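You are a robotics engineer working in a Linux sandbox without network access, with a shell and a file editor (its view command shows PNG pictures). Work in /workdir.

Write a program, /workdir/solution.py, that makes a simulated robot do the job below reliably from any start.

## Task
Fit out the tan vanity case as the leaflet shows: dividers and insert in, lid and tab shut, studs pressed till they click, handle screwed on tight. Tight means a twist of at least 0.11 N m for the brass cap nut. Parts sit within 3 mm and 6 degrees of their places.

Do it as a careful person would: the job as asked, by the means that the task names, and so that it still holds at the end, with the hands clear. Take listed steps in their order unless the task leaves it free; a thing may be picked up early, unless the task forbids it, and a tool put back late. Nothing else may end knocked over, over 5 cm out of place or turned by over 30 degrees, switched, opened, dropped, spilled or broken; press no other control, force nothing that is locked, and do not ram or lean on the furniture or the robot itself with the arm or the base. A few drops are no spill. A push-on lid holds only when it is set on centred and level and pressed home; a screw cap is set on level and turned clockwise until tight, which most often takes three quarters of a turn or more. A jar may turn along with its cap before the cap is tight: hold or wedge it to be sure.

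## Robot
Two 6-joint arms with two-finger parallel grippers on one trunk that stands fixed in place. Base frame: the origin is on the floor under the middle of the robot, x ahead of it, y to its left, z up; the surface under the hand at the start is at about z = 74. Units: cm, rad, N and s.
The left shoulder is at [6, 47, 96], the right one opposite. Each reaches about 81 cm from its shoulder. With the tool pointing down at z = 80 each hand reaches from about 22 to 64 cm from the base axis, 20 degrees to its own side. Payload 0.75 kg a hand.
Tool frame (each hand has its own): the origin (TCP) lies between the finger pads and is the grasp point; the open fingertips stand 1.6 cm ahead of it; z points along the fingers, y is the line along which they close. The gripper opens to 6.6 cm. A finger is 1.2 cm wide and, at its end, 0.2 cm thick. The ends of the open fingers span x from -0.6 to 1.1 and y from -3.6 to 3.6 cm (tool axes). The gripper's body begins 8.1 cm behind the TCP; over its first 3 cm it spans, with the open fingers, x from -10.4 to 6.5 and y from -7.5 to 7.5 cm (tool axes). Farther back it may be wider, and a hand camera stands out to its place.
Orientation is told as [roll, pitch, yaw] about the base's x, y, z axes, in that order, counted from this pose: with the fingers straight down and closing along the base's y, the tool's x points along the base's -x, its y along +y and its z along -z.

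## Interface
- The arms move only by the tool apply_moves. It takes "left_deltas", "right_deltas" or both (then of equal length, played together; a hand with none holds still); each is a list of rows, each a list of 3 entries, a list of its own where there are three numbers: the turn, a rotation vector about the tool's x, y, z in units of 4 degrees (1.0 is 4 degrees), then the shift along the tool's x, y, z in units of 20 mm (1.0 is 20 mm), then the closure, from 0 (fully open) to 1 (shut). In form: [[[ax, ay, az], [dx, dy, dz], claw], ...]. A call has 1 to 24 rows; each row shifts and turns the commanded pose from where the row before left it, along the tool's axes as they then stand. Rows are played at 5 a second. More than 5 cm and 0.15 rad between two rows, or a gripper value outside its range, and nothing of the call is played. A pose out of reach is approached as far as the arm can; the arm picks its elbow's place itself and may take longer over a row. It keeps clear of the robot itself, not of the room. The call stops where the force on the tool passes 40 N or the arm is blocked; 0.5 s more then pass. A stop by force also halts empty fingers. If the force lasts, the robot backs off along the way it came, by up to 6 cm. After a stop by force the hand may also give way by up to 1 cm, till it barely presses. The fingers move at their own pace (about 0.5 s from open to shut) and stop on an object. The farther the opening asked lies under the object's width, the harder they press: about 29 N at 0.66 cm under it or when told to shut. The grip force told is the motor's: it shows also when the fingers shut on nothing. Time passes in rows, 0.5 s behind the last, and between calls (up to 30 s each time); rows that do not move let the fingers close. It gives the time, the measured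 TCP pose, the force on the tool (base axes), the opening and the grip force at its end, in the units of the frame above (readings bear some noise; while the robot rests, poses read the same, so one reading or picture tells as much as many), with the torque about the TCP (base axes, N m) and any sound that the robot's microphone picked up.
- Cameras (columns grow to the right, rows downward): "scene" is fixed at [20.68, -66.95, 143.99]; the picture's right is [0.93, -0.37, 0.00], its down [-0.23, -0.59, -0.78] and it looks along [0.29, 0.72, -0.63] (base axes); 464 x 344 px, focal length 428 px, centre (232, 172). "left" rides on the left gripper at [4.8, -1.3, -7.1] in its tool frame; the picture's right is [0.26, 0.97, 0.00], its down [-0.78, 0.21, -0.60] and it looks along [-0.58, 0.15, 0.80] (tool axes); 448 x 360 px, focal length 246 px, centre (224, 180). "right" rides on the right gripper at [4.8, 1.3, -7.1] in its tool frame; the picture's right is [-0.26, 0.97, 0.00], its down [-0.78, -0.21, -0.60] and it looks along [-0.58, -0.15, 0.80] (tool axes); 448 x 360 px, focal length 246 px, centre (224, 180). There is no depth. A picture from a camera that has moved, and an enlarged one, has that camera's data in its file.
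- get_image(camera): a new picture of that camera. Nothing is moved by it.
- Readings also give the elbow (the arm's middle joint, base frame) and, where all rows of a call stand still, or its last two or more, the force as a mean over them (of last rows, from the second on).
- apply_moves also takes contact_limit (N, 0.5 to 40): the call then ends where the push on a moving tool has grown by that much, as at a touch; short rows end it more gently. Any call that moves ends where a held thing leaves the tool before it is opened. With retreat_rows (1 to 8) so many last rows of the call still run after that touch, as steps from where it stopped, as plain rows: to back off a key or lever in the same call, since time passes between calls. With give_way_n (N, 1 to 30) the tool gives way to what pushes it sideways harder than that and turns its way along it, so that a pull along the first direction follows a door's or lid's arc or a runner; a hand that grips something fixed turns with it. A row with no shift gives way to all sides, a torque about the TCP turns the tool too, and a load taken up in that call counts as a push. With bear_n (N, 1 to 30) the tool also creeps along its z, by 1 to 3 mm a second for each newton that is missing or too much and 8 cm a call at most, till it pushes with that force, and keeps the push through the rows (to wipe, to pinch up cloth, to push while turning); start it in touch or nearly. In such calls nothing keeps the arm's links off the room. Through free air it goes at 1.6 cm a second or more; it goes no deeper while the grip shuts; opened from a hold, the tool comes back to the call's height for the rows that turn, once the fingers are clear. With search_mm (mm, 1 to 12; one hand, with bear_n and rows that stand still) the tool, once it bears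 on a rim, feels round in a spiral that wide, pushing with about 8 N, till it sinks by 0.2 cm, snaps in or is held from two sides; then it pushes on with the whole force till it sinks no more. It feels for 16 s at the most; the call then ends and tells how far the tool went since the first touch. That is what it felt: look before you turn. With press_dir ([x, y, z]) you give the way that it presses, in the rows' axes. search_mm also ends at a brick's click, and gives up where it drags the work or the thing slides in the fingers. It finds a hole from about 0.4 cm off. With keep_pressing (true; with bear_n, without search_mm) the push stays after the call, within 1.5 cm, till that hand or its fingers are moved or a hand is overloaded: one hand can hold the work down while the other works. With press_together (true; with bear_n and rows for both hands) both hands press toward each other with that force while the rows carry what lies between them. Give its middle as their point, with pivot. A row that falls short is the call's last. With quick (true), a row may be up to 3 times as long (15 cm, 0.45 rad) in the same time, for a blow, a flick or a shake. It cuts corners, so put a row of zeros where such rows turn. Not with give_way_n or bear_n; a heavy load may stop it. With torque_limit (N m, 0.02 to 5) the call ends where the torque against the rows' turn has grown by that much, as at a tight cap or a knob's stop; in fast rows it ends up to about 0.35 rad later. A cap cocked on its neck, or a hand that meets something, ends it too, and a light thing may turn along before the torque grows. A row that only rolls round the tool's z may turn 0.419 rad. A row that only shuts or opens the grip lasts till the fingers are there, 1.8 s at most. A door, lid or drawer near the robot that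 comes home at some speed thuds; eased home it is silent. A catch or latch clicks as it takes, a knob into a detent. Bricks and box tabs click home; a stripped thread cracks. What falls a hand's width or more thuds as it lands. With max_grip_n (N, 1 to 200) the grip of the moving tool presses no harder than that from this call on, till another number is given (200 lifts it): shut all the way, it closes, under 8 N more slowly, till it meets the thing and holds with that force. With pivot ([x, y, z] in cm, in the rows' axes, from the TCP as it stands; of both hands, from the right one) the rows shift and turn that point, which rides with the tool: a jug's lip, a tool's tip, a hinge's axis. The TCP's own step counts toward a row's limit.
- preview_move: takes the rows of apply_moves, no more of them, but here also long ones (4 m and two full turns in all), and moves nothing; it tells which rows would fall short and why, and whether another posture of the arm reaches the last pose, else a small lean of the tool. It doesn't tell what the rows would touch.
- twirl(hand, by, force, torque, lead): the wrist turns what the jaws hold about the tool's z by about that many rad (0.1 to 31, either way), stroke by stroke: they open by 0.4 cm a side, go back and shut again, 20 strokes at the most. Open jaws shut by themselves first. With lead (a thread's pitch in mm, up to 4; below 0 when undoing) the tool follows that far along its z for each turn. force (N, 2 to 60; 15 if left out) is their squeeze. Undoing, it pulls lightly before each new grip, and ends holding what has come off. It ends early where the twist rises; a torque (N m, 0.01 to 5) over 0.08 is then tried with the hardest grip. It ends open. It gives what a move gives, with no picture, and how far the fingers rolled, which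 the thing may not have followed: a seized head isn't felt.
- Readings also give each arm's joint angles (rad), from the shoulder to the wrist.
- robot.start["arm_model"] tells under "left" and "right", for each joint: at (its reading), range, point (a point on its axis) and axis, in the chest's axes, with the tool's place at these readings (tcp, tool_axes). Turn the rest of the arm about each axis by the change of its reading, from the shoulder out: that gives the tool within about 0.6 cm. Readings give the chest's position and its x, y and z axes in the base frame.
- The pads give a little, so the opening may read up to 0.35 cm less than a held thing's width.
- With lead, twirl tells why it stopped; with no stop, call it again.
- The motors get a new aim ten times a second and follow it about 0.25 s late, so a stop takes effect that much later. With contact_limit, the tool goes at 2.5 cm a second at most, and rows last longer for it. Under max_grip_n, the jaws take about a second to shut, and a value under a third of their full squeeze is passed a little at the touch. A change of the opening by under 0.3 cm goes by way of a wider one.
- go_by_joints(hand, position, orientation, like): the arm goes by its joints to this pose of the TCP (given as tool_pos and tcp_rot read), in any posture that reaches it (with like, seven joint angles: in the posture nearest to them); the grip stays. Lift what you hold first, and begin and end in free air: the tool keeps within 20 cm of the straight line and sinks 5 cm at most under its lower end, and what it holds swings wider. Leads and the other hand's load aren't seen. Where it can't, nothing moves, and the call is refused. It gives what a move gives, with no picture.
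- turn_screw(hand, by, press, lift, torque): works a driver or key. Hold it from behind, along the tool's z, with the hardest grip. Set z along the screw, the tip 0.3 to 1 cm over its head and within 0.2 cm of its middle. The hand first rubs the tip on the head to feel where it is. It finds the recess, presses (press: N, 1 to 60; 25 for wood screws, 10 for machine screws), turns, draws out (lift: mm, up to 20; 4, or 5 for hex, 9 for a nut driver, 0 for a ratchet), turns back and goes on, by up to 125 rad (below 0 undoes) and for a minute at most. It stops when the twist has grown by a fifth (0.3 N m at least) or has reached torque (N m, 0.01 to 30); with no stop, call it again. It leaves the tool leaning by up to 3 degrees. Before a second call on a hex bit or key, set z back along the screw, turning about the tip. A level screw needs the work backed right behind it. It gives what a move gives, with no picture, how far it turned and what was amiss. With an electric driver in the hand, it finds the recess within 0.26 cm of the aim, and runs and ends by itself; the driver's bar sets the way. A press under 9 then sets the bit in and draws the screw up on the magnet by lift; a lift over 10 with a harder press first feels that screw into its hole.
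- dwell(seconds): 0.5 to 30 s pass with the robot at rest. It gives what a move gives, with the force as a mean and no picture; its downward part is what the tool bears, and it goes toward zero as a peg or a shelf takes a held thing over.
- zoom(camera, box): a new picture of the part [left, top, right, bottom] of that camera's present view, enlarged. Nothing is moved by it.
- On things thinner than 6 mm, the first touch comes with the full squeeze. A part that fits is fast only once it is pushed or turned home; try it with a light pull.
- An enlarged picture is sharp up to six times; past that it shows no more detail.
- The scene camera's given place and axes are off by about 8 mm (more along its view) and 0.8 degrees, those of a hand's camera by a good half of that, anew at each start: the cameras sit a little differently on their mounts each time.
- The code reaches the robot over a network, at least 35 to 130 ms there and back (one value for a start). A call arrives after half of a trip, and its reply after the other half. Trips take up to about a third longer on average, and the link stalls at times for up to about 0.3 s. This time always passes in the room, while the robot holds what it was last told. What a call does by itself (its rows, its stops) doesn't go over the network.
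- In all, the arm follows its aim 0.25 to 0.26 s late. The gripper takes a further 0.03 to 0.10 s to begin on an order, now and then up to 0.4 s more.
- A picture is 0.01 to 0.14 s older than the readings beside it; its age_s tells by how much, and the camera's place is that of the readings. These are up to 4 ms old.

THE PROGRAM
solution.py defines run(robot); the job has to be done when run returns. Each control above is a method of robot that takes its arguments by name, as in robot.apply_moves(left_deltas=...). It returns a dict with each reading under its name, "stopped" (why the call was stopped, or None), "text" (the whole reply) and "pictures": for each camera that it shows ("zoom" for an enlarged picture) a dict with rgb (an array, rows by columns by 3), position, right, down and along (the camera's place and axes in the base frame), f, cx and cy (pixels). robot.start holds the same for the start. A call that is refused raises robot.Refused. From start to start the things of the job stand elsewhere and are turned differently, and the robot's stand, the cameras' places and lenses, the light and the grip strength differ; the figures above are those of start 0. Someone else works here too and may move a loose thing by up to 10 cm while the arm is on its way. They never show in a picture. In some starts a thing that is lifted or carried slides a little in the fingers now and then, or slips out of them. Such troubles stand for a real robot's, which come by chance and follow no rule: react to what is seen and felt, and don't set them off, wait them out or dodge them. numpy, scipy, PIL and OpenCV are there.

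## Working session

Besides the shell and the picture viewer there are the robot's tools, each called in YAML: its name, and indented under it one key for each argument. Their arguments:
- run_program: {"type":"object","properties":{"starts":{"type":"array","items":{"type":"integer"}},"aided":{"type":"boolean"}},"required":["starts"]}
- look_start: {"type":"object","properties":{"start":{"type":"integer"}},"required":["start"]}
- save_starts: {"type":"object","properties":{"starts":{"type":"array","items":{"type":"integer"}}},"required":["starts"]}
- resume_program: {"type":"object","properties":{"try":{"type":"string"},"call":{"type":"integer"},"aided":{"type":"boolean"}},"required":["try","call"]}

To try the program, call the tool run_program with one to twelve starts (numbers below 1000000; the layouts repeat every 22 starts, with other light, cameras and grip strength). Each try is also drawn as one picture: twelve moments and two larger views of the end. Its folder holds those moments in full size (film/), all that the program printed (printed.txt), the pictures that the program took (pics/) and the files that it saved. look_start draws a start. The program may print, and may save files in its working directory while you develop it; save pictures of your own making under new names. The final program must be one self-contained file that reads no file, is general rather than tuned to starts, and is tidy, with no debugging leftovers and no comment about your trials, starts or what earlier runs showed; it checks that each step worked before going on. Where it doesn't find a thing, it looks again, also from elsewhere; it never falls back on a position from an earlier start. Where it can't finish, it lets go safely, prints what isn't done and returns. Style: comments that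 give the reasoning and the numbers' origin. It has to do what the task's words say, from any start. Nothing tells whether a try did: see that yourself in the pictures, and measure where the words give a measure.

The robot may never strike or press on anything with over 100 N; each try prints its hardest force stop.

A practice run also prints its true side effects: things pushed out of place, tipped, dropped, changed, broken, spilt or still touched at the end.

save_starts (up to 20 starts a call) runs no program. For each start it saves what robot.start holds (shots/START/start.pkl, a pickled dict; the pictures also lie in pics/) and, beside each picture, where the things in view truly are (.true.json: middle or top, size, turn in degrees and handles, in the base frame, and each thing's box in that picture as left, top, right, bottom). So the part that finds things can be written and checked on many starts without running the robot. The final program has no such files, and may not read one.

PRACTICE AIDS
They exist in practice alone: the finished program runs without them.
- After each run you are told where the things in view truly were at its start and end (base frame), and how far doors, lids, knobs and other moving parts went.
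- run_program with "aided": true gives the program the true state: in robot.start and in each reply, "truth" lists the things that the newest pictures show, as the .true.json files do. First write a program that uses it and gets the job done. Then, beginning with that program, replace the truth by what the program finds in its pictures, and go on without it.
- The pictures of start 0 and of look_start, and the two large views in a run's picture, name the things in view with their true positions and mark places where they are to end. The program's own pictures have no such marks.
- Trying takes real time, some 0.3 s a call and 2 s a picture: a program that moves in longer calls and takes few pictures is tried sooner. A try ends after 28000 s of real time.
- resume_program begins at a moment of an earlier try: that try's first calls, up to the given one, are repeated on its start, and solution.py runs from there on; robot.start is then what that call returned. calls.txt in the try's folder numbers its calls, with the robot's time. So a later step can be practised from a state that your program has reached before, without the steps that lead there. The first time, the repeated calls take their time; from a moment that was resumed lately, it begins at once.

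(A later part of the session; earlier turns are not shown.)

```bash
cd /workdir; cat src/50_fit* src/55_find* src/60_bench*
```

```text
# ---------------------------------------------------------------- fitting shapes to pictures

# Hue (degrees), saturation and brightness of the materials once the table counts as white. Each is told
# by where its range begins to hold, holds fully, begins to fade and has faded.
ANY = (-999, -998, 998, 999)
PALETTE = [(TAN, (11, 15, 23.5, 26), (0.2, 0.33, 0.82, 0.95), ANY),
           (CREAM, (27, 32, 41, 48), (0.1, 0.18, 0.47, 0.6), (0.2, 0.35, 9, 10)),
           (WINE, (-35, -18, 9, 17), (0.15, 0.28, 2, 3), ANY),
           (BRASS, (31, 34, 50, 62), (0.33, 0.5, 2, 3), ANY),
           (BRASS, (20, 25, 50, 62), (0.7, 0.8, 2, 3), ANY),        # where it mirrors wood or leather
           (WOOD, (23, 26, 31.5, 34), (0.25, 0.38, 0.68, 0.8), ANY),
           (DARK, ANY, (-2, -1, 0.3, 0.5), (-2, -1, 0.3, 0.45)),
           (GREY, ANY, (-2, -1, 0.1, 0.18), (0.3, 0.42, 9, 10))]
HSV_STEPS = [(np.arange(256) * 1.5 + 180) % 360 - 180, np.arange(256) / 255, np.arange(256) / 128]
LIKENESS = np.float32([[np.interp(steps, ranges[k], (0, 1, 1, 0)) for _, *ranges in PALETTE]
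                       for k, steps in enumerate(HSV_STEPS)])


def materials(colours):
    """How much each colour of a white-balanced picture looks like each material, from 0 to 1."""
    hsv = cv2.split(cv2.convertScaleAbs(cv2.cvtColor(colours, cv2.COLOR_RGB2HSV) * np.float32([1 / 1.5, 255, 128])))
    out = np.zeros((GREY + 1,) + colours.shape[:2], np.float32)
    for k, (material, *_) in enumerate(PALETTE):
        hue, saturation, value = [cv2.LUT(channel, table) for channel, table in zip(hsv, LIKENESS[:, k])]
        out[material] = np.maximum(out[material], hue * saturation * value)
    return np.moveaxis(out, 0, 2)


def outline(thing, view, others, most=260):
    """The points of a thing's outlines and lines that a view should show: where they are in the thing,
    their pixels, their outward normals in the picture, and the materials inside and outside."""
    edges, inside, eye = thing.shape.edges, thing.shape.kinds, view.camera[:3, 3]
    points = moved(thing.T, edges[:, 0])
    along, first, second = np.swapaxes(edges[:, 1:] @ thing.T[:3, :3].T, 0, 1)
    sight = points - eye
    rim = (first * sight).sum(1) * (second * sight).sum(1) < 0        # one face toward the eye, one away
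    index = np.flatnonzero((rim | (inside < 0)) & view.holds(view.project(points)) & (view.local(points)[:, 2] > 3))
    index = index[np.linspace(0, len(index) - 1, min(len(index), 2 * most)).astype(int)]
    pixels, far, inside = view.project(points[index]), norm(sight[index]), inside[index]
    out = np.cross(along[index], sight[index])
    out *= np.where((out * (first + second)[index]).sum(1) < 0, -1, 1)[:, None]
    normals = unit((out @ view.camera[:3, :3])[:, :2])
    probes = pixels + np.multiply.outer([-1.5, -0.2, 0.4, 2.5], normals)
    depth, material, number = [a.reshape(4, -1) for a in cast(eye, view.rays(probes).reshape(-1, 3), [thing] + others)]
    shows = (number[:2] == 0).all(0) & np.where(
        inside < 0, depth[1] > far - 0.1,
        (material[:2] == inside).all(0) & (material[2:] != inside).all(0) & (depth[2:] > far - 0.5).all(0))
    return edges[index[shows], 0], pixels[shows], normals[shows], inside[shows], material[3, shows]


class Scan:
    """Short lines across a thing's expected edges in one view, and how edge-like each place on them is."""
    HALF = 10

    def __init__(self, thing, view, others, reach):
        self.points, pixels, self.normals, inside, outside = outline(thing, view, others)
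        if len(pixels) < 4:
            return
        local = view.local(moved(thing.T, self.points))
        self.scale = view.f / np.median(local[:, 2])                 # pixels to the cm
        self.step = max(reach * self.scale / self.HALF, 0.8)
        places = pixels[:, None] + self.normals[:, None] * self.step * np.arange(-self.HALF - 3, self.HALF + 4)[:, None]
        aside = self.normals[:, None] @ [[0, 1], [-1, 0]]
        picture = view.rgb / view.arm.white
        colours = sum(cv2.remap(picture, (places + s * aside).astype(np.float32), None, cv2.INTER_LINEAR,
                                borderMode=cv2.BORDER_REPLICATE) for s in (-1, 0, 1)) / 3

        def at(values, offset):
            return values[:, 3 + offset:values.shape[1] - 3 + offset]

        like, rows = materials(colours), np.arange(len(pixels))
        own, beyond = like[rows, :, inside], like[rows, :, outside]
        beyond = np.where(outside[:, None] < 0, 1 - own, np.maximum(beyond, 0.5 * (1 - own)))
        fitting = np.maximum(at(own, -1), at(own, -2)) * np.maximum(at(beyond, 2), at(beyond, 3))
        fitting[inside < 0] = 0.7
        change = norm(at(colours, 1) - at(colours, -1))
        # A seam is a pale thread: it stands out most in blue.
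        blue, wide = ndimage.uniform_filter1d(colours[..., 2], 3), 2 + (0.1 * self.scale > 2.5 * self.step)
        thread = 3 * (at(blue, 0) - np.maximum(at(blue, wide), at(blue, -wide)))
        change[inside == SEAM] = np.maximum(thread, 0)[inside == SEAM]
        contrast = (change / (at(colours, 0).mean(2) + 0.15)) ** 2
        self.score = contrast / (contrast + 0.15 ** 2) * (0.1 + 0.9 * fitting)
        before, after = np.roll(change, 1, 1), np.roll(change, -1, 1)
        self.peaks = np.where((change >= before) & (change > after), self.score, 0)
        self.peaks[:, [0, -1]] = 0
        between = np.clip((after - before) / (2 * np.maximum(2 * change - before - after, 1e-6)), -0.5, 0.5)
        self.places = np.arange(-self.HALF, self.HALF + 1) + between
        # How many steps each point moves along its line as the thing shifts or turns about its middle.
        pull = np.c_[self.normals, -(self.normals * local[:, :2]).sum(1) / local[:, 2]] * view.f / local[:, 2:]
        pull = pull @ view.camera[:3, :3].T @ thing.T[:3, :3] / self.step
        self.motion = np.c_[pull, np.cross(self.points - thing.shape.middle, pull)]


def fit(thing, views, others, spread, reach=0.5, hands=True):
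    """Move a thing till its edges lie on those in the views. spread is how far it may be off, as three
    shifts and three turns along its own axes; reach how far to look for the edges. Returns the share of
    its edges that were found, from 0 to 1, and sets thing.doubt to what is left of the spread."""
    middle, spread, total = shift(*thing.shape.middle), np.array(spread, float), np.zeros(6)
    chance = np.random.default_rng(0).normal(size=(400, 6)) * np.linspace(0, 1.2, 400)[:, None]
    others = [other for other in others if other is not thing]
    thing.doubt = spread
    for stage, span in enumerate([reach, reach / 2, min(reach / 4, 0.15), 0.08]):
        scans = [Scan(thing, view, others + fingers_in(view) * hands, span) for view in views]
        scans = [scan for scan in scans if len(scan.points) > 3]
        if not scans:
            return 0.0
        # Each view may also be shifted a little as a whole: the calibration is good to about 0.3 mm.
        J = np.c_[np.vstack([scan.motion for scan in scans]),
                  linalg.block_diag(*[scan.normals * scan.scale / scan.step for scan in scans])]
        firmness = np.r_[spread, [0.03] * 2 * len(scans)] ** -2
        places, peaks = np.vstack([scan.places for scan in scans]), np.vstack([scan.peaks for scan in scans])
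        # The shapes are good to about 0.25 mm and an edge is found to half a step.
        error = np.concatenate([np.full(len(s.points), np.hypot(0.5, 0.025 * s.scale / s.step)) for s in scans])
        x, rows = np.zeros(J.shape[1]), np.arange(len(J))
        if stage == 0:                # many poses are tried first, so as not to settle on a neighbouring edge
            trials = chance * np.minimum(spread, np.repeat([reach, reach / thing.shape.radius], 3) / 1.5)
            score = ndimage.gaussian_filter1d(np.pad(np.vstack([s.score for s in scans]), [(0, 0), (3, 3)]), 1.2)
            lands = np.clip(np.rint(J[:, :6] @ trials.T) + Scan.HALF + 3, 0, score.shape[1] - 1).astype(int)
            x[:6] = trials[score[rows[:, None], lands].sum(0).argmax()]
        for leeway in (4, 3, 2.2, 1.8, 1.5, 1.5):
            miss = places - (J @ x)[:, None]
            match = peaks * np.exp(-0.5 * (miss / (leeway * error[:, None])) ** 2)
            best = match.argmax(1)
            miss, match = miss[rows, best], match[rows, best]
            weight = match / (2 * error) ** 2             # neighbouring points err alike, so each counts less
            H = J.T @ (J * weight[:, None]) + np.diag(firmness)
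            x += np.linalg.solve(H, J.T @ (weight * miss) - firmness * np.r_[total + x[:6], x[6:]])
        thing.T, total = thing.T @ middle @ twist(x[:6]) @ inv(middle), total + x[:6]
    thing.doubt = np.sqrt(np.diag(inv(H))[:6])
    return match.sum() / (len(match) + 3)


# ---------------------------------------------------------------- finding things

ROOM = np.array([[16, -58, TABLE - 1], [78, 66, TABLE + 25]])     # the part of the table that the arms can reach


class Votes:
    """A grid over a box of space that tells how much each cell looks like something in the views that
    show it. judge(view, colours, expected) gives each pixel's likeness and the weight of its vote;
    expected is the material of the known thing that the pixel should show."""

    def __init__(self, views, known, box, cell, judge):
        self.low, self.cell = box[0], cell
        self.places = np.stack(np.meshgrid(*[np.arange(a, b, cell) for a, b in box.T], indexing="ij"), -1)
        flat = self.places.reshape(len(self.places), -1, 3).astype(np.float32)
        total, count = np.zeros((2,) + flat.shape[:2], np.float32)
        for view in views:
            coarse = np.mgrid[1.5:view.size[0]:4, 1.5:view.size[1]:4].T
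            depth, expected = [
                np.kron(values.reshape(coarse.shape[:2]), np.ones((4, 4)))[:view.size[1], :view.size[0]] for values in
                cast(view.camera[:3, 3], view.rays(coarse).reshape(-1, 3), known + fingers_in(view))[:2]]
            like, weight = judge(view.rgb / view.arm.white, expected)
            local = cv2.transform(flat, inv(view.camera)[:3])
            pixels = local[..., :2] / np.maximum(local[..., 2:], 0.1) * view.f + view.centre.astype(np.float32)
            seen = cv2.remap(np.dstack([like, weight, np.minimum(depth, 999)]).astype(np.float32), pixels, None,
                             cv2.INTER_NEAREST)
            weight = seen[..., 1] * (np.einsum("...i,...i", local, local) < seen[..., 2] ** 2) * (local[..., 2] > 3)
            total, count = total + weight * seen[..., 0], count + weight
        self.share, self.count = [values.reshape(self.places.shape[:3]) for values in (total / (count + 0.5), count)]

    def at(self, points):
        return ndimage.map_coordinates(self.share, np.moveaxis(points - self.low, -1, 0) / self.cell, order=1)


def votes_for(shape, views, known, box, cell):
    """Votes for a shape's materials. Pixels that a known thing of such a material explains don't vote."""
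    wanted = list({piece.material for piece in shape.core.pieces} - {DARK})

    def judge(colours, expected):
        explained = cv2.dilate(np.isin(expected, wanted).astype(np.uint8), np.ones((5, 5)))
        return materials(colours)[..., wanted].max(2), 1 - explained

    return Votes(views, known, box, cell, judge)


def guesses(shape, votes, tilt, count):
    """Up to count distinct poses, with scores, at which a shape is well voted for and the space round it
    is not. It lies tipped by tilt about its length, or anyhow if that is None. The search is by
    evolution: the better of many random poses are kept and varied by ever smaller steps."""
    chance = np.random.default_rng(0)
    solid, halo = shape.layer(-0.3, 0, 60), shape.layer(1.2 * votes.cell, 2 * votes.cell + 0.05 * shape.radius, 60)

    def score(T):
        return votes.at(moved(T, solid)).mean(-1) - 0.7 * votes.at(moved(T, halo)).mean(-1)

    number = int(500 * shape.radius)
    odds = votes.share.ravel().astype(float) ** 6 + 1e-12
    if shape.radius < 2:              # small parts may touch, so each is searched for from the middle of its own box
        odds *= norm(votes.places - votes.places.mean((0, 1, 2))).ravel() < 0.8
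    seeds = chance.choice(votes.places.reshape(-1, 3), number, p=odds / odds.sum())
    R = (Rotation.random(number, 0).as_matrix() if tilt is None else rz(chance.uniform(0, 7, number)) @ rx(tilt))
    T = pose(R, seeds) @ pose(p=-chance.choice(solid, number))
    freedom = np.r_[1, 1, 1, np.array([tilt is None, tilt is None, 1]) * 1.5 / shape.radius] * votes.cell
    scores = score(T)
    for keep, step in zip(np.geomspace(number / 10, 12, 14).astype(int), np.geomspace(2, 0.15, 14)):
        T = T[np.argsort(-scores)[:keep], None]
        change = chance.normal(size=(keep, 12, 6)) * np.linspace(0, step, 12)[:, None] * freedom
        middle = pose(p=moved(T, [shape.middle])[..., 0, :])
        T = middle @ twist(change) @ inv(middle) @ T
        scores = score(T)
        T, scores = T[np.arange(keep), scores.argmax(1)], scores.max(1)
    found = []
    for k in np.argsort(-scores):
        if all(shape.distance(moved(inv(other) @ T[k], shape.corners)).max() > 1.5 * votes.cell for _, other in found):
            found.append((scores[k], T[k]))
    return found[:count]


def best_views(views, place, known, count=10):
    """The views that show a place largest, with nothing in front of it."""
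    def shows(view):
        sight = place - view.camera[:3, 3]
        return (view.holds(view.project(place), 10) and view.local(place)[2] > 3
                and cast(view.camera[:3, 3], unit(sight[None]), known + fingers_in(view))[0][0] > norm(sight) - 1)

    return sorted(filter(shows, views), key=lambda view: view.local(place)[2] / view.f)[:count]


def find(shapes, views, known, box, tilts=(0, np.pi / 2, np.pi, None)):
    """The thing of one of these shapes that best explains what the views show in a box, or None."""
    cell = 0.2 if shapes[0].radius < 2 else 0.5 if shapes[0].radius < 11 else 0.8
    votes, best, top = votes_for(shapes[0], views, known, box, cell), None, 0

    def refine(thing, count, reach):
        lean = 0.02 if tilt_of(thing.T) < 0.1 else 0.15
        shown = best_views(views, thing.middle, known, count) if len(views) > count else views
        thing.quality = fit(thing, shown, known, [reach] * 3 + [lean, lean, 0.15], reach)
        return thing.quality

    for tilt, shape in itertools.product(tilts, shapes):
        if tilt != 0 and best and best.quality > 0.62:
            break
        for score, T in guesses(shape.core, votes, tilt, 3):
            if score > 0.12 and score / 2 + 0.75 > top:
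                thing = Thing(shape, T)
                merit = refine(thing, 4, 2 * cell) + score / 2 - 0.05 * (tilt != 0)      # in doubt, it stands upright
                if merit > top:
                    best, top = thing, merit
    return best if best and refine(best, 10, 1.5 * cell) > 0.22 else None


def brass_spots(views, known, box):
    """Places where something small and brassy lies, the likeliest first."""
    votes = votes_for(STUD, views, known, box, 0.5)
    blob = ndimage.gaussian_filter(votes.share, 0.8) - 0.7 * ndimage.gaussian_filter(votes.share, 3.0)
    peaks = (blob == ndimage.maximum_filter(blob, 5)) & (blob > 0.15)
    return votes.places[peaks][np.argsort(-blob[peaks])]


def around(place, half):
    return place + np.outer([-1, 1], half * np.ones(3))


def inside(place, box):
    return ((place > box[0]) & (place < box[1])).all()


# ---------------------------------------------------------------- the bench, and ways across it

def clutter(views, known, spots):
    """Two maps of the table in cells of 1 cm: how high things of unknown shape stand, and where it is bare."""
    def judge(flat, darkest):
        def blocked(colours, expected):
            smooth = cv2.GaussianBlur(colours, (0, 0), 1.2)
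            like, bright = materials(smooth), smooth.mean(2)
            even = cv2.morphologyEx(bright, cv2.MORPH_GRADIENT, np.ones((3, 3))) < 0.14 * bright
            table = (like[..., GREY] > 0.3) & (bright > darkest) & (bright < 1.2) & even
            free = table | ndimage.binary_dilation((like[..., flat] > 0.3).any(2) | (expected != NOTHING), iterations=3)
            return cv2.morphologyEx(np.uint8(~free), cv2.MORPH_CLOSE, np.ones((9, 9))), np.ones_like(bright)
        return blocked

    def closed(values, size):
        return ndimage.grey_closing(values * 1.0, size)

    ground = np.c_[ROOM[:, :2], [TABLE + 0.5, TABLE + 1]]
    floor = Votes(views, known, ground, 1.0, judge([BRASS], 0.55))
    bare = floor.share[..., 0] < 0.55
    wood = votes_for(SEAT, views, known, ground, 1.0).share[..., 0] > 0.5
    wood = closed(ndimage.binary_opening(wood, np.ones((2, 2))), 5)
    # Space is free where pictures look through it at the table, at wood, at brass or at a known thing.
    blocked = Votes(views, known, ROOM + 1.5 * UP, 1.0, judge([WOOD, BRASS], 0)).share
    height = closed(np.cumprod(blocked > 0.72, 2).sum(2), 5)
    # Grey things show only by their outlines or by tracked spots, so whatever leaves a trace counts as
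    # 5 cm high. The table's front edge and the shadows round known things don't.
    on_table = np.maximum.accumulate(bare.mean(1) > 0.5).cumsum()[:, None] > 1
    crowded = (norm(spots[:, None] - spots) < 4).sum(1) > 2
    spots = spots[crowded & (np.min([thing.distance(spots) for thing in known], 0) > 2.5)]
    tops = np.zeros_like(height)
    cells = np.clip(np.rint(spots[:, :2] - ROOM[0, :2]).astype(int), 0, np.array(tops.shape) - 1)
    np.maximum.at(tops, tuple(cells.T), spots[:, 2] - TABLE)
    apart = np.min([thing.distance(floor.places + np.outer([0, 8, 16], UP)).min(2) for thing in known], 0) > 2.5
    trace = ((blocked[..., 0] > 0.5) | ~bare | (tops > 2.5)) & apart & on_table
    trace = closed(trace > ndimage.maximum_filter(wood, 5), 5)
    # Broad things hide the space above them. The spots tracked on them tell how high they really are.
    tops = np.maximum.accumulate(ndimage.maximum_filter(tops * trace, (3, 21)))
    height = np.clip(height, np.maximum(tops, 5), np.maximum(tops + 3, 9))
    return np.maximum(height * trace, wood) * on_table, on_table & (trace + wood == 0)


# The hand in the fingertips' frame: the rail that the fingers run on, the camera, the bracket opposite
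# it and the motor, after the sizes that the task gives.
HAND = thinned(Shape([block((-2.3, 1.7), (-7.5, 7.5), (-11.6, -9.4), DARK),
                      block((1.7, 6.3), (-3.2, 3.2), (-12, -8.7), DARK),
                      block((-11.8, -2.3), (-2.8, 2.8), (-15.6, -11.1), DARK),
                      block((-3.5, 3.5), (-3.5, 3.5), (-24, -11.6), DARK)]).edges[:, 0], 90)
FINGER_SKIN = np.vstack([FINGER[:4], thinned(FINGERS[0].edges[:, 0], 26)])
SAFE = 2.5                            # clearance that is ample for a move at speed


class Bench:
    """The known things on the table, and a field of distances from the table and all else."""

    def __init__(self):
        self.things, self.heights, self.field, self.bare = [], None, None, None

    def chart(self, views, spots):
        self.heights, bare = clutter(views, self.things, spots)
        solid = np.arange(-2.5, 40) < self.heights[..., None]
        self.field = (ndimage.distance_transform_edt(~solid) - ndimage.distance_transform_edt(solid)) + solid - 0.5
        self.bare = ndimage.distance_transform_edt(np.pad(bare, 1))[1:-1, 1:-1] - 0.5

    def others(self, *things):
        return [thing for thing in self.things if thing not in things]

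    def height(self, points):
        return ndimage.map_coordinates(self.heights, np.moveaxis(points[..., :2] - ROOM[0, :2], -1, 0), order=0)

    def bareness(self, points):
        """How far the table under each point is bare all round."""
        return ndimage.map_coordinates(self.bare, np.moveaxis(points[..., :2] - ROOM[0, :2], -1, 0), order=1)

    def distance(self, points, things):
        cells = np.moveaxis(points - [*ROOM[0, :2], TABLE - 2.5], -1, 0)
        out = np.minimum(ndimage.map_coordinates(self.field, cells, order=1, mode="nearest"), 3)
        # The robot's own deck and the arms' footings, as far as preview_move keeps the hand off them.
        x, y, z = np.moveaxis(points, -1, 0)
        out = np.min([out, np.maximum(x - 16.5, z - 83), np.maximum(np.hypot(x - 6, abs(y) - 47) - 9, z - 125)], 0)
        for thing in things:
            near = z < thing.middle[2] + thing.shape.radius + 3
            out[near] = np.minimum(out[near], thing.distance(points[near]))
        return out

    def clearances(self, arm, q, opening, things):
        """For each posture, the distances of points on the hand and forearm, and what each should have."""
        finger = FINGER_SKIN + [0, opening / 2, 0]
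        skin = np.vstack([finger, finger * [1, -1, 1], HAND])
        elbow, wrist = [moved(arm.base, joint) for joint in arm.chain(q + arm.flex(q))[:2]]
        forearm = np.linspace(wrist, elbow, 10, axis=1) - 4.5 * UP
        distances = self.distance(np.concatenate([moved(arm.tip(q), skin), forearm], 1), things)
        # The fingertips are placed to a millimetre and may brush the table; the rest is known more roughly.
        return distances, np.r_[np.interp(-skin[:, 2], [0, 3, 9], [0.1, 0.6, 1.0]), np.ones(10)]

    def effort(self, arm, T, opening, things):
        """How awkward each of a stack of fingertip poses is: 0 when easy, inf when impossible."""
        q = arm.solve(T)
        cost = strain(q)
        able = np.isfinite(cost)
        if able.any():
            distances, wanted = self.clearances(arm, q[able], opening, things)
            room = ((distances + 0.3) / (wanted + 0.3)).min(1)
            cost[able] += np.where(room > 0.35, 4 * np.maximum(1.4 - room, 0) ** 2, np.inf)
        return cost

    def route(self, arm, goal):
        """A joint path to a goal: straight if that is clear, else rising at the start and sinking at the end."""
        things = self.others(arm.load)

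        def gaps(path):
            least = self.clearances(arm, path, max(arm.gap, arm.opening), things)[0].min(1)
            if arm.load:
                carried = moved(arm.tip(path) @ arm.hold, arm.load.shape.skin)
                least = np.minimum(least, self.distance(carried, things).min(1))
            return least

        lift = np.array([0, -1, 0, 0, 1, 0])            # raises the hand by about 5 cm for 0.1 rad, and keeps its tilt
        rises = itertools.product((0, 0.06, 0.13, 0.22, 0.33, 0.46), repeat=2)
        ways = [np.array([arm.q, arm.q + a * lift, goal + b * lift, goal]) for a, b in rises]
        ways.sort(key=lambda way: abs(np.diff(way[:, 1])).sum())
        # Beside the open lid or a leaflet the way may have to bend sideways too.
        chance = np.random.default_rng(0)
        ways += [way + np.outer([0, 1, 1, 0], [0.1, 0.05, 0.15, 0, 0.1, 0.3]) * chance.normal(size=(4, 6))
                 for way in ways * 3]
        floor = min(0.8, gaps(np.array([arm.q, goal])).min() - 0.15)
        best, lowest = None, np.inf
        for number, way in enumerate(ways):
            path = densify(np.clip(way, *(arm.limits + [0.03, -0.03]).T), 0.025)
            strides = norm(np.diff(path, axis=0) * [45, 45, 30, 20, 20, 8])       # roughly in cm
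            if strides.sum() < lowest and (best is None or number < 36):
                clear = gaps(path[1:])
                cost = strides @ (1 + 3 * np.maximum(SAFE - clear, 0) ** 2)
                if clear.min() > floor and cost < lowest:
                    best, lowest = path, cost
        if best is None:
            raise Setback("no clear way for the %s arm" % arm.name)
        return best

    def go(self, arm, T):
        goal = arm.solve(T)
        if np.isnan(goal).any():
            raise Setback("out of the %s arm's reach" % arm.name)
        arm.follow(self.route(arm, goal), 2.5 if arm.load else 3.5)

    def inspect(self, arm, thing, count=2, width=None):
        """Views of a thing from different sides. They show width cm, or else the thing with a margin."""
        width = width or 2 * thing.shape.radius + 9
        if not arm.load:
            arm.opening = WIDEST
        heading, slant, far = [a.ravel() for a in np.meshgrid(np.arange(0, 360, 24) * DEG,
                                                              np.array([18, 32, 46, 58]) * DEG, [1, 1.3, 1.7])]
        # The thing is sighted 20 degrees off the fingers' line, where they leave the picture free.
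        aim = (inv(arm.fingers) @ arm.mount)[:3, 3] + np.outer(far * np.clip(width, 16, 27), ry(-20 * DEG) @ UP)
        T = pose(rz(heading) @ ry(20 * DEG - slant) @ DOWN, thing.middle) @ pose(p=-aim)
        q, things = arm.solve(T), self.others(arm.load)
        cost = strain(q) / 3 + 1.5 * far + 2 * abs(slant - 0.65)
        points, sights = moved(thing.T, thing.shape.skin[:24]), np.zeros((len(T), 3))
        for k in np.flatnonzero(np.isfinite(cost)):
            camera = arm.tcp(q[k]) @ arm.mount
            rays, local = points - camera[:3, 3], moved(inv(camera), points)
            carried = [Thing(arm.load.shape, T[k] @ arm.hold)] if arm.load else []
            hand = fingers_at(T[k], arm.gap if arm.load else WIDEST) + carried
            seen = cast(camera[:3, 3], unit(rays), self.others(thing, arm.load) + hand)[0] > norm(rays) - 0.5
            seen &= (abs(local[:, :2]) < local[:, 2:] * [0.88, 0.7]).all(1)       # the picture's half sizes over f
            room = min([self.clearances(arm, q[k:k + 1], WIDEST, things)[0].min()]
                       + [self.distance(moved(load.T, load.shape.skin), things).min() for load in carried])
            cost[k] += 6 * (1 - seen.mean()) if room > 2 and seen.any() else np.inf
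            sights[k] = unit(rays.mean(0))
        views = []
        while len(views) < count and np.isfinite(cost.min()):
            k = np.nanargmin(cost + 0.3 * abs(q - arm.q).max(1))
            self.go(arm, T[k])
            views.append(snap(arm, thing.middle, width))
            cost += 12 * np.maximum(sights @ sights[k] - 0.55, 0)
        if not views:
            raise Setback("the %s hand can't get a view there" % arm.name)
        return views


def strain(q):
    """The cost of postures with the elbow nearly straight, the wrist nearly straight or a joint near its end."""
    excess = np.stack([(0.95 - q[..., 2]) / 0.3, (0.5 - q[..., 4]) / 0.25, (abs(q[..., 5]) - 2.6) / 0.25])
    return np.nan_to_num((np.maximum(excess, 0) ** 2).sum(0), nan=np.inf)
```

```bash
cd /workdir; cat src/65_sight* src/70_hands*
```

```text
# ---------------------------------------------------------------- keeping track of things

# Where the left hand takes its first pictures: x, y, heading, pitch and roll. They cover its half of the
# table from all sides and work every joint, which the calibration needs. The right hand mirrors them.
TOUR = [(30, 30, -20, 0, 0), (28, 38, 20, 10, 0), (40, 45, -30, 15, 10), (48, 42, -100, 10, 0), (50, 32, -140, 15, 0),
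        (50, 20, -90, 5, 20), (47, 15, -160, 0, 0), (40, 15, -120, 10, 0), (36, 22, -70, 20, -15), (22, 25, -30, 10, 0),
        (22, 10, 0, 10, -10), (30, 8, -50, 0, 0), (44, 14, -20, 10, -25), (40, 0, 80, 10, -20), (30, -2, 50, 0, -10),
        (25, 0, 20, 15, 0), (34, 18, 60, 15, 0), (30, 40, 0, 0, 0)]
ALOFT = TABLE + 28                    # fingertips this high clear the open lid's tab by 5 cm
BRASSES = [STUD, NUT, COLLAR]
LOW_ROOM = np.c_[ROOM[:, :2], [TABLE - 1, TABLE + 7]]
SEEN = 0.35                           # a thing that is there shows over half of its edges, a wrong guess a fifth
STILL = [0.3, 0.3, 0.08, 0.003, 0.003, 0.03]        # spread of a thing that stands on the table


def tour_stops(arm):
    s = np.sign(arm.shoulder[1])
    x, y, heading, pitch, roll = np.transpose(TOUR)
    R = rz(s * heading * DEG) @ ry(pitch * DEG) @ rx(s * roll * DEG) @ DOWN
    stops = arm.solve(pose(R, np.c_[x, s * y, np.full(len(x), ALOFT)]))
    return stops[~np.isnan(stops[:, 0])]


def kind_of(thing):
    return next((divider for divider, stood in STOOD.items() if thing.shape is stood), thing.shape)


class Watcher:
    """Finds the things of the job and keeps track of them."""

    def __init__(self, robot):
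        self.arms = self.left, self.right = Arm(robot, "left"), Arm(robot, "right")
        self.bench, self.case, self.spots = Bench(), None, None
        self.fitted = {}              # the parts that are in place, with their poses in the case
        self.placed = None            # a part and its seat, from when it is let go there till it is found to sit
        self.foreign = []             # brassy things that a close look showed not to be of the kit
        self.missed = {}              # for each kind of part, where one was last lost from sight

    def use(self, arm):
        """Only one arm works at a time; the other waits where its tour ends."""
        idle = self.right if arm is self.left else self.left
        rest = tour_stops(idle)[-1]
        if abs(idle.q - rest).max() > 0.15:
            idle.follow(self.bench.route(idle, rest))
        return arm

    def tour(self):
        """Pictures of the whole table, from above all that stands on it."""
        views = []
        for arm in self.arms:
            rise = max(ALOFT - arm.tip()[2, 3], 0) / arm.reach(arm.q)
            arm.follow(np.array([arm.q + [0, -rise, 0, 0, rise, 0], tour_stops(arm)[-1]]))
        for arm in self.arms[::-1]:
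            arm.opening = arm.opening if arm.load else WIDEST
            for q in tour_stops(arm):
                arm.follow(q[None])
                views.append(snap(arm))
        return views

    def survey(self):
        views = self.tour()
        for arm in self.arms:
            arm.white = table_colour([view for view in views if view.arm is arm])
        self.spots = calibrate(self.arms, views)
        self.take_stock(views)

    def take_stock(self, views):
        things = self.bench.things = []
        for shape in (OPEN, INSERT, STOOD[LONG], HANDLE, STOOD[SHORT]):
            things += filter(None, [find([shape], views, things, ROOM if shape is OPEN else LOW_ROOM, (0,))])
        if not things or things[0].shape is not OPEN:
            raise Setback("the case was not found")
        self.case = things[0]
        self.level(views)
        self.bench.chart(views, self.spots)
        self.count_brass(views, LOW_ROOM)
        self.level(views)
        self.bench.chart(views, self.spots)

    def level(self, views):
        """Pictures alone can't tell the height and tilt of the whole scene. What stands upright on the
        table, on the stand's 6 mm base or on the 1 cm board does; the arms' footings are set by that."""
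        sure = [thing for thing in self.bench.things if thing.quality > 0.5 and tilt_of(thing.T) < 0.1] + [self.case]
        feet = np.array([moved(thing.T, [thing.shape.corners.min(0) * UP])[0] for thing in sure]) - TABLE * UP
        middle, plane = feet.mean(0) * [1, 1, 0] + TABLE * UP, np.zeros(3)
        A = np.c_[np.ones(len(feet)), feet[:, 1] - middle[1], middle[0] - feet[:, 0]]
        brass = np.array([thing.shape in BRASSES for thing in sure])
        miss, weight = feet[:, 2], 1.0 * ~brass
        for _ in range(5):
            plane += np.linalg.solve(A.T @ (A * weight[:, None]) + np.diag([0.01, 30, 30]), A.T @ (weight * miss))
            miss = feet[:, 2] - A @ plane
            miss -= brass & (miss > 0.5)
            weight = 1 / (1 + (miss / 0.1) ** 2) ** 2
        note("level", plane * [1, 1e3, 1e3], miss)
        fix = shift(*middle) @ twist(-np.r_[0, 0, plane, 0]) @ shift(*-middle)
        self.spots = moved(fix, self.spots)
        for arm in self.arms:
            arm.base = fix @ arm.base
        for view in views:
            view.camera = fix @ view.camera
        for thing in self.bench.things:
            thing.T = fix @ thing.T
        self.put_case(self.case.T)

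    def loose(self, *kinds):
        return [thing for thing in self.bench.others(*self.fitted, *self.foreign) if kind_of(thing) in kinds]

    def count_brass(self, views, box):
        """List anew the loose brass parts within a box."""
        self.bench.things = self.bench.others(*[part for part in self.loose(*BRASSES) if inside(part.middle, box)
                                                and best_views(views, part.middle, self.bench.others(part))])
        things, tried = self.bench.things, []
        for _ in range(2):            # of two parts that touch, the second shows once the first is known
            for spot in brass_spots(views, things, box):
                # A part rests on something. What is brassy within tall clutter is a picture on a leaflet.
                free = min(thing.distance(spot[None])[0] for thing in things)
                resting = min(free, spot[2] - TABLE - 1) < 1.8 and self.bench.height(spot[None]) < 6
                if resting and free > 0.2 and len(tried) < 14 and all(norm(spot - old) > 1.2 for old in tried):
                    tried.append(spot)
                    part = find(BRASSES, best_views(views, spot, things), things, around(spot, 2.4))
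                    if part and part.quality > 0.3 and all(t.distance(part.middle[None]) > 0.2 for t in things):
                        things.append(part)

    def put_case(self, T):
        """Note where the case is. It stands level, and takes along what is fitted."""
        self.case.T = pose(rz(yaw_of(T)), [*T[:2, 3], np.clip(T[2, 3], TABLE - 0.2, TABLE + 0.2)])
        for part, seat in self.fitted.items():
            part.T = self.case.T @ seat

    def case_shows(self, views, spread=STILL, reach=0.6):
        """Correct the case's pose by some views, unless it is not where it was."""
        before = self.case.T
        quality = fit(self.case, views, self.bench.things, spread, reach)
        note("case", round(quality, 2), gap_between(before, self.case.T) * [10, 10, 10, 57, 57, 57], self.case)
        self.put_case(self.case.T if quality > SEEN else before)
        return quality > SEEN

    def wider_looks(self, place):
        """Views in which to search for something that is gone from a place: first nearby, then all over."""
        place = np.r_[place[:2], TABLE + 2]
        arm = self.left if self.left.load else self.nearer(place)
        yield (self.bench.inspect(self.use(arm), Thing(INSERT, shift(*place)), 4, 60),
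               np.c_[around(place, 24)[:, :2], ROOM[:, 2]])
        if not self.left.load:
            yield self.tour(), ROOM

    def nearer(self, place):
        """The left arm, which does the fitting, unless the place is beyond its easy reach."""
        spans = [norm((place - arm.shoulder)[:2]) for arm in self.arms]
        return self.left if spans[0] < max(62, spans[1]) else self.right

    def find_case(self):
        views = self.bench.inspect(self.use(self.left), self.case)
        if self.case_shows(views):
            return views
        for views, box in self.wider_looks(self.case.middle):
            found = find([self.case.shape], views, self.bench.others(self.case, *self.fitted), box, (0,))
            if found:
                self.put_case(found.T)
                views = self.bench.inspect(self.use(self.left), self.case)
                if self.case_shows(views):
                    return views
        raise Setback("the case was not found again")

    def confirm(self, part):
        """Look closely at a loose part. Returns it as it is now, or None if no such part is there."""
        kind, place, others = kind_of(part), part.middle, self.bench.others(part)
        views = self.bench.inspect(self.use(self.nearer(place)), part)
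        lean = 0.03 if tilt_of(part.T) < 0.1 else 0.15
        part.quality = fit(part, views, others, [0.3, 0.3, 0.2, lean, lean, 0.05], 0.6)
        note("confirm", round(part.quality, 2), part)
        if kind in BRASSES and (part.quality < 0.55 or lean > 0.1):
            self.count_brass(views, around(place, 3.0))
            there = [other for other in self.loose(*BRASSES) if norm(other.middle - place) < 3]
            note("there", [round(other.quality, 2) for other in there], *there)
            self.foreign += [other for other in there if other.quality < SEEN]
            part = next((other for other in there if other.shape is kind and other.quality > SEEN), None)
        elif part.quality < SEEN:
            self.bench.things, part = others, None
        if part is None:
            self.missed[kind] = place
        return part

    def search(self, kind, views, box):
        box = np.minimum(box, [999, 999, TABLE + 15])
        if kind in BRASSES:
            self.count_brass(views, box)
        else:
            shapes = [kind, STOOD[kind]] if kind in STOOD else [kind]
            self.bench.things += filter(None, [find(shapes, views, self.bench.things, box)])

    def locate(self, kind):
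        """A loose part of a kind, freshly measured."""
        looks = None
        for _ in range(8):
            if self.loose(kind):
                part = self.confirm(max(self.loose(kind), key=lambda part: (
                    min(part.quality, 0.55) - 0.002 * norm(part.middle - self.left.shoulder))))
                if part:
                    return part
            else:
                looks = looks or self.wider_looks(self.missed.get(kind, self.case.middle))
                look = next(looks, None)
                if look is None:
                    break
                self.search(kind, *look)
        raise Setback("no loose %s was found" % NAMES[kind])


# ---------------------------------------------------------------- taking hold and setting down

def pinches(places, headings, tilts, depth):
    """Fingertip poses in a part's frame that pinch it at places, with their tilts (degrees) about the line
    along which the fingers close. The tips go depth beyond the place; less when tilted, as a corner dips."""
    rows = list(itertools.product(places, headings, tilts))
    poses = [pose(rz(heading * DEG) @ ry(tilt * DEG) @ DOWN, place)
             @ shift(z=depth - 0.25 * abs(np.sin(tilt * DEG)) * (abs(tilt) < 50)) for place, heading, tilt in rows]
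    return np.array(poses)


ALL_ROUND = range(0, 360, 30)
SLANTS = (0, -10, 10, -20, 20, -30, 30, -40, 40)
ANY_SLANT = SLANTS + tuple(s * tilt for s in (-1, 1) for tilt in (45, 55, 65, 90, 115, 130, 140, 150))
# For each part: its width between the fingers and the ways to pinch it. Dividers are held a little off
# their middle: the long one has its notch there, and the short one then shows its end to the camera.
GRIPS = {
    LONG: (0.4, pinches([(x, 0, 3.3) for x in (-1.2, 1.2)], (0, 180), SLANTS, 0.5)),
    SHORT: (0.4, np.vstack([pinches([(-s, 0, 3.3)], [90 - 90 * s], SLANTS, 0.5) for s in (-1, 1)])),
    INSERT: (1.32, pinches([(0, y, 1.9) for y in (0, -1.3, 1.3)], (90, 270), SLANTS, 0.6)),
    HANDLE: (1.52, pinches([(0, 0, 2.65)], (0, 180), SLANTS, 0.55)),
    STUD: (1.38, pinches([(0, 0, 1.1)], ALL_ROUND, ANY_SLANT, 0.25)),
    COLLAR: (2.8, pinches([(0, 0, 0.42)], ALL_ROUND, SLANTS, 0.25)),
    # A nut that is to be spun must sit on the last joint's axis, which misses the fingertips' middle.
    NUT: (1.76, np.vstack([pinches([(0, 0, 0.7)], ALL_ROUND, [0], 0.35) @ shift(0.28),
                           pinches([(0, 0, 0.7)], ALL_ROUND, ANY_SLANT[1:], 0.45)])),
}
# Trials for a held part: how far it has sunk and swung, the spreads of both, and a handicap.
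HOLD_TRIALS = [(0, 0, 0.08, 0.02, 0), (0, 0, 0.4, 0.03, 0.04), (0, 0, 0.4, 0.2, 0.08), (0.7, 0, 0.4, 0.1, 0.07),
               (0.2, -0.6, 0.3, 0.2, 0.12), (0.2, 0.6, 0.3, 0.2, 0.12)]
HOVER = 3.5                           # how far the fingertips stand back before they close in, and after


def likenesses(kind):
    """The turns that leave a part as it is."""
    return pose(rz(np.array(ALL_ROUND if kind in BRASSES else [0, 180]) * DEG))


def turned_to(T, way):
    """The pose of a round part, turned about its axis till its y points as nearly as can be a given way."""
    x, y, _ = way @ T[:3, :3]
    return T @ pose(rz(np.arctan2(-x, y)))


class Handler(Watcher):
    """Picks parts up, carries them and sets them down."""

    def visit(self, arm, T, opening, things, rise):
        """The effort of having the fingertips at each pose T, of coming in along the fingers and of rising."""
        cost = self.bench.effort(arm, T, opening, things)
        for aside in (T @ shift(z=-HOVER), shift(z=rise) @ T):
            able = np.isfinite(cost)
            cost[able] += self.bench.effort(arm, aside[able], opening, things) / 2 if able.any() else 0
        return cost

    def grips(self, arm, part, things):
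        """The best ways to take hold of a part as it lies: costs, poses in its frame, and openings."""
        kind = kind_of(part)
        if kind is COLLAR and part.T[2, 2] < 0:
            part.T = part.T @ pose(rx(np.pi), 2 * COLLAR.middle)
        if kind in BRASSES and 0.2 < tilt_of(part.T) < 2.9:
            part.T = turned_to(part.T, np.cross(UP, part.T[:3, 2]))
        width, G = GRIPS[kind]
        G = G[((part.T @ G)[:, 2, 2] < -0.55) & (abs(part.T @ G)[:, 2, 1] < 0.3)]
        rise = 3.0 if kind in STOOD else 2.0
        wide, narrow = [self.visit(arm, part.T @ G, width + room, things, rise) for room in (1.8, 0.7)]
        cost = np.minimum(wide, narrow + 0.7) + (tilt_of(part.T @ G @ pose(DOWN)) / 0.6) ** 2
        best = np.argsort(cost)[:min(np.isfinite(cost).sum(), 36)]
        return cost[best], G[best], width + np.where(wide < narrow + 0.7, 1.8, 0.7)[best]

    def plan(self, arm, part, targets, extra=0.0, things=None, most_tilt=np.pi):
        """The easiest way for an arm to bring a part to one of the target poses, each with an extra
        cost: its cost, the grip, the opening and the target."""
        cost, G, openings = self.grips(arm, part, self.bench.others(part))
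        tilts = tilt_of(G @ pose(DOWN))
        keep = tilts < most_tilt
        if not keep.any() or not len(targets):
            return np.inf, None, None, None
        T = targets @ G[keep, None]
        rough = cost[keep, None] + (tilt_of(T @ pose(DOWN)) / 0.4) ** 2 + extra
        pairs = np.unravel_index(np.argsort(rough + strain(arm.solve(T)), axis=None)[:300], rough.shape)
        total = rough[pairs] + self.visit(arm, T[pairs], GRIPS[kind_of(part)][0] + 0.8,
                                          self.bench.others(part) + (things or []), 2.5)
        grip, target = pairs[0][total.argmin()], pairs[1][total.argmin()]
        return total.min(), G[keep][grip], openings[keep][grip], targets[target]

    def pick(self, arm, part, G, opening, width):
        """Take hold of a part. The last picture shows whether it is still where it was."""
        self.use(arm).opening = min(opening + 2.5, WIDEST)
        self.bench.go(arm, part.T @ G @ shift(z=-HOVER))
        before, view = part.T, snap(arm, (part.T @ G)[:3, 3], 5 * part.shape.radius + 2)
        quality = fit(part, [view], self.bench.things, [0.15, 0.15, 0.05, 0.01, 0.01, 0.01], 0.4)
        note("hover", round(quality, 2), gap_between(before, part.T) * [10, 10, 10, 57, 57, 57], part)
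        if quality < max(0.25, part.quality / 2) or norm((part.T - before)[:3, 3]) > 0.45:
            raise Setback("the %s is not where it was" % NAMES[kind_of(part)])
        arm.grip(opening)
        arm.glide(part.T @ G @ shift(z=-0.5), 0.8)
        arm.settle(part.T @ G, 0.07, 5)
        gap = arm.grip(0)
        note("grip", gap)
        if not -0.4 < gap - width < 0.2 or gap < 0.12:                # the pads give by up to 0.35 cm
            raise Setback("the fingers shut to %.2f cm, not on the %s" % (gap, NAMES[kind_of(part)]))
        if part.shape in STOOD.values():
            self.bench.things.append(Thing(SEAT, part.T))
        # The closing fingers centre the part and square it to their faces.
        x, _, z, _, pitch, _ = gap_between(np.eye(4), inv(arm.tip()) @ part.T @ G)
        arm.load, arm.hold, part.shape = part, pose(ry(pitch), [x, 0, z]) @ inv(G), kind_of(part)

    def lift(self, arm, part, G, opening):
        self.pick(arm, part, G, opening, GRIPS[kind_of(part)][0])
        arm.glide(shift(z=3.0 if part.shape in STOOD else 2.0) @ arm.tip())

    def check_hold(self, arm, view):
        """Measure how the part sits in the fingers. It can slide along their faces and turn between them.
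        The farther a trial strays from what was believed, the better it must fit the picture."""
        part, tip = arm.load, view.camera @ inv(arm.mount) @ arm.fingers
        start = turned_to(tip @ arm.hold, tip[:3, 1]) if part.shape in BRASSES else tip @ arm.hold
        across, results = abs(tip[:3, 1] @ start[:3, :3]) > 0.7, [(0.2, start)]
        for sunk, swung, slide, swing, handicap in HOLD_TRIALS:
            part.T = tip @ pose(ry(swung), sunk * UP) @ inv(tip) @ start
            spread = np.r_[np.where(across, 0.04, slide), np.where(across, swing, 0.012)]
            results.append((fit(part, [view], self.bench.things, spread, 0.25 + slide) - handicap, part.T))
        _, part.T = max(results, key=lambda result: result[0])
        note("hold", np.array([r[0] for r in results[1:]]), gap_between(inv(tip) @ start, inv(tip) @ part.T)[[0, 2, 4]] * [10, 10, 57], part)
        arm.hold = inv(tip) @ part.T

    def let_go(self, arm):
        """Open a little and draw back along the fingers."""
        if arm.load:
            arm.load.T, arm.load = arm.tip() @ arm.hold, None
        arm.press(0, 2)               # so that a push that is left doesn't make the hand jump
        arm.grip(min(arm.gap + 1.0, WIDEST))
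        arm.glide(arm.tip() @ shift(z=-HOVER), 0.7)

    def free_places(self, part, things):
        """Poses in which a part can be left on the bare table for the left hand, and their costs."""
        places = np.mgrid[20:60:2.0, -14:52:2.0, TABLE:TABLE + 1].reshape(3, -1).T
        kind = kind_of(part)
        T = pose(rz(np.arange(0, 1 if kind in BRASSES else 180, 30) * DEG), places[:, None]).reshape(-1, 4, 4)
        cost = 2 * strain(self.left.solve(pose(DOWN, T[:, :3, 3] + UP))) + 0.03 * norm(T[:, :3, 3] - part.middle)
        skin = moved(T, kind.skin)
        room = np.min([self.bench.bareness(skin)] + [thing.distance(skin + up * UP, 6.0) + up / 6 for up in (0, 12)
                                                     for thing in self.bench.others(part) + things], (0, 2))
        cost += np.where(room > 1, 0.15 * (6 - np.minimum(room, 6)) ** 2, np.inf)
        return T, cost

    def relay(self, part, things=()):
        """Move a loose part to where the left hand can take it well, clear also of the further things.
        One that lies on its side is stood up on the way, and one on its head is laid down."""
        kind, tipped, things = kind_of(part), tilt_of(part.T), list(things)
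        places, costs = self.free_places(part, things)
        # A nut rights itself from a good lean, as it is as wide as it is high; a stud on its pin does not.
        leans = {0: 0} if tipped < 0.3 else {0: 0, 12: 0.5, 22: 1.5} if kind is not STUD else {0: 0, 90: 4}
        leans = {80: 0, 90: 0, 100: 0.5} if tipped > 2.2 and kind in (STUD, NUT) else leans
        rests = np.array([pose(ry(lean * DEG), -(kind.corners @ ry(lean * DEG)[2]).min() * UP) for lean in leans])
        plans = []
        for arm in self.arms:
            reach = np.maximum(norm((places[:, :3, 3] - arm.shoulder)[:, :2]) - 53, 0)
            best = np.argsort(costs + (reach / 5) ** 2)[:14]
            targets = places[best, None, None] @ likenesses(kind)[:, None] @ rests
            extra = costs[best, None, None] + np.zeros(targets.shape[:3]) + list(leans.values())
            plans.append((arm, *self.plan(arm, part, targets.reshape(-1, 4, 4), extra.ravel(), things)))
        arm, cost, G, opening, target = min(plans, key=lambda plan: plan[1])
        if np.isinf(cost):
            raise Setback("neither hand can take the %s" % NAMES[kind])
        note("relay", arm.name, cost, target[:3, 3], tilt_of(target) / DEG, tilt_of(G @ pose(DOWN)) / DEG)
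        self.lift(arm, part, G, opening)
        self.set_down(arm, target)

    def set_down(self, arm, target):
        self.bench.go(arm, shift(z=2.5) @ target @ inv(arm.hold))
        self.check_hold(arm, snap(arm, arm.tip()[:3, 3], 5 * arm.load.shape.radius))
        if arm.load.shape in BRASSES:
            target = turned_to(target, (arm.tip() @ arm.hold)[:3, 1])
        T = target @ inv(arm.hold)
        arm.glide(shift(z=0.5) @ T)
        arm.dip(T, 0.1)
        self.let_go(arm)

    def put_aside(self, arm):
        """Stand what a hand holds on the bare table."""
        places, costs = self.free_places(arm.load, [])
        best = np.argsort(costs)[:30]
        T = places[best, None] @ likenesses(arm.load.shape)
        cost = self.visit(arm, T @ inv(arm.hold), arm.gap + 1, self.bench.others(arm.load), 2.5) + costs[best, None]
        self.set_down(arm, T.reshape(-1, 4, 4)[cost.argmin()])

    def fetch(self, kind, seats, most_tilt=np.pi):
        """Get a part into the left hand, held so that it can be brought to one of the poses in the case."""
        for patience in (5, 9, 16, 30):                 # an awkward grip is put up with if relaying didn't help
            part = self.locate(kind)
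            cost, G, opening, _ = self.plan(self.left, part, self.case.T @ seats, most_tilt=most_tilt)
            note("fetch", cost, G is not None and tilt_of(G @ pose(DOWN)) / DEG)
            if cost < patience + 12 * (kind not in BRASSES) + 30 * (kind in STOOD):      # dividers can't stand alone
                return self.lift(self.left, part, G, opening)
            self.relay(part)
        raise Setback("the %s can't be taken as it must be held" % NAMES[kind])
```

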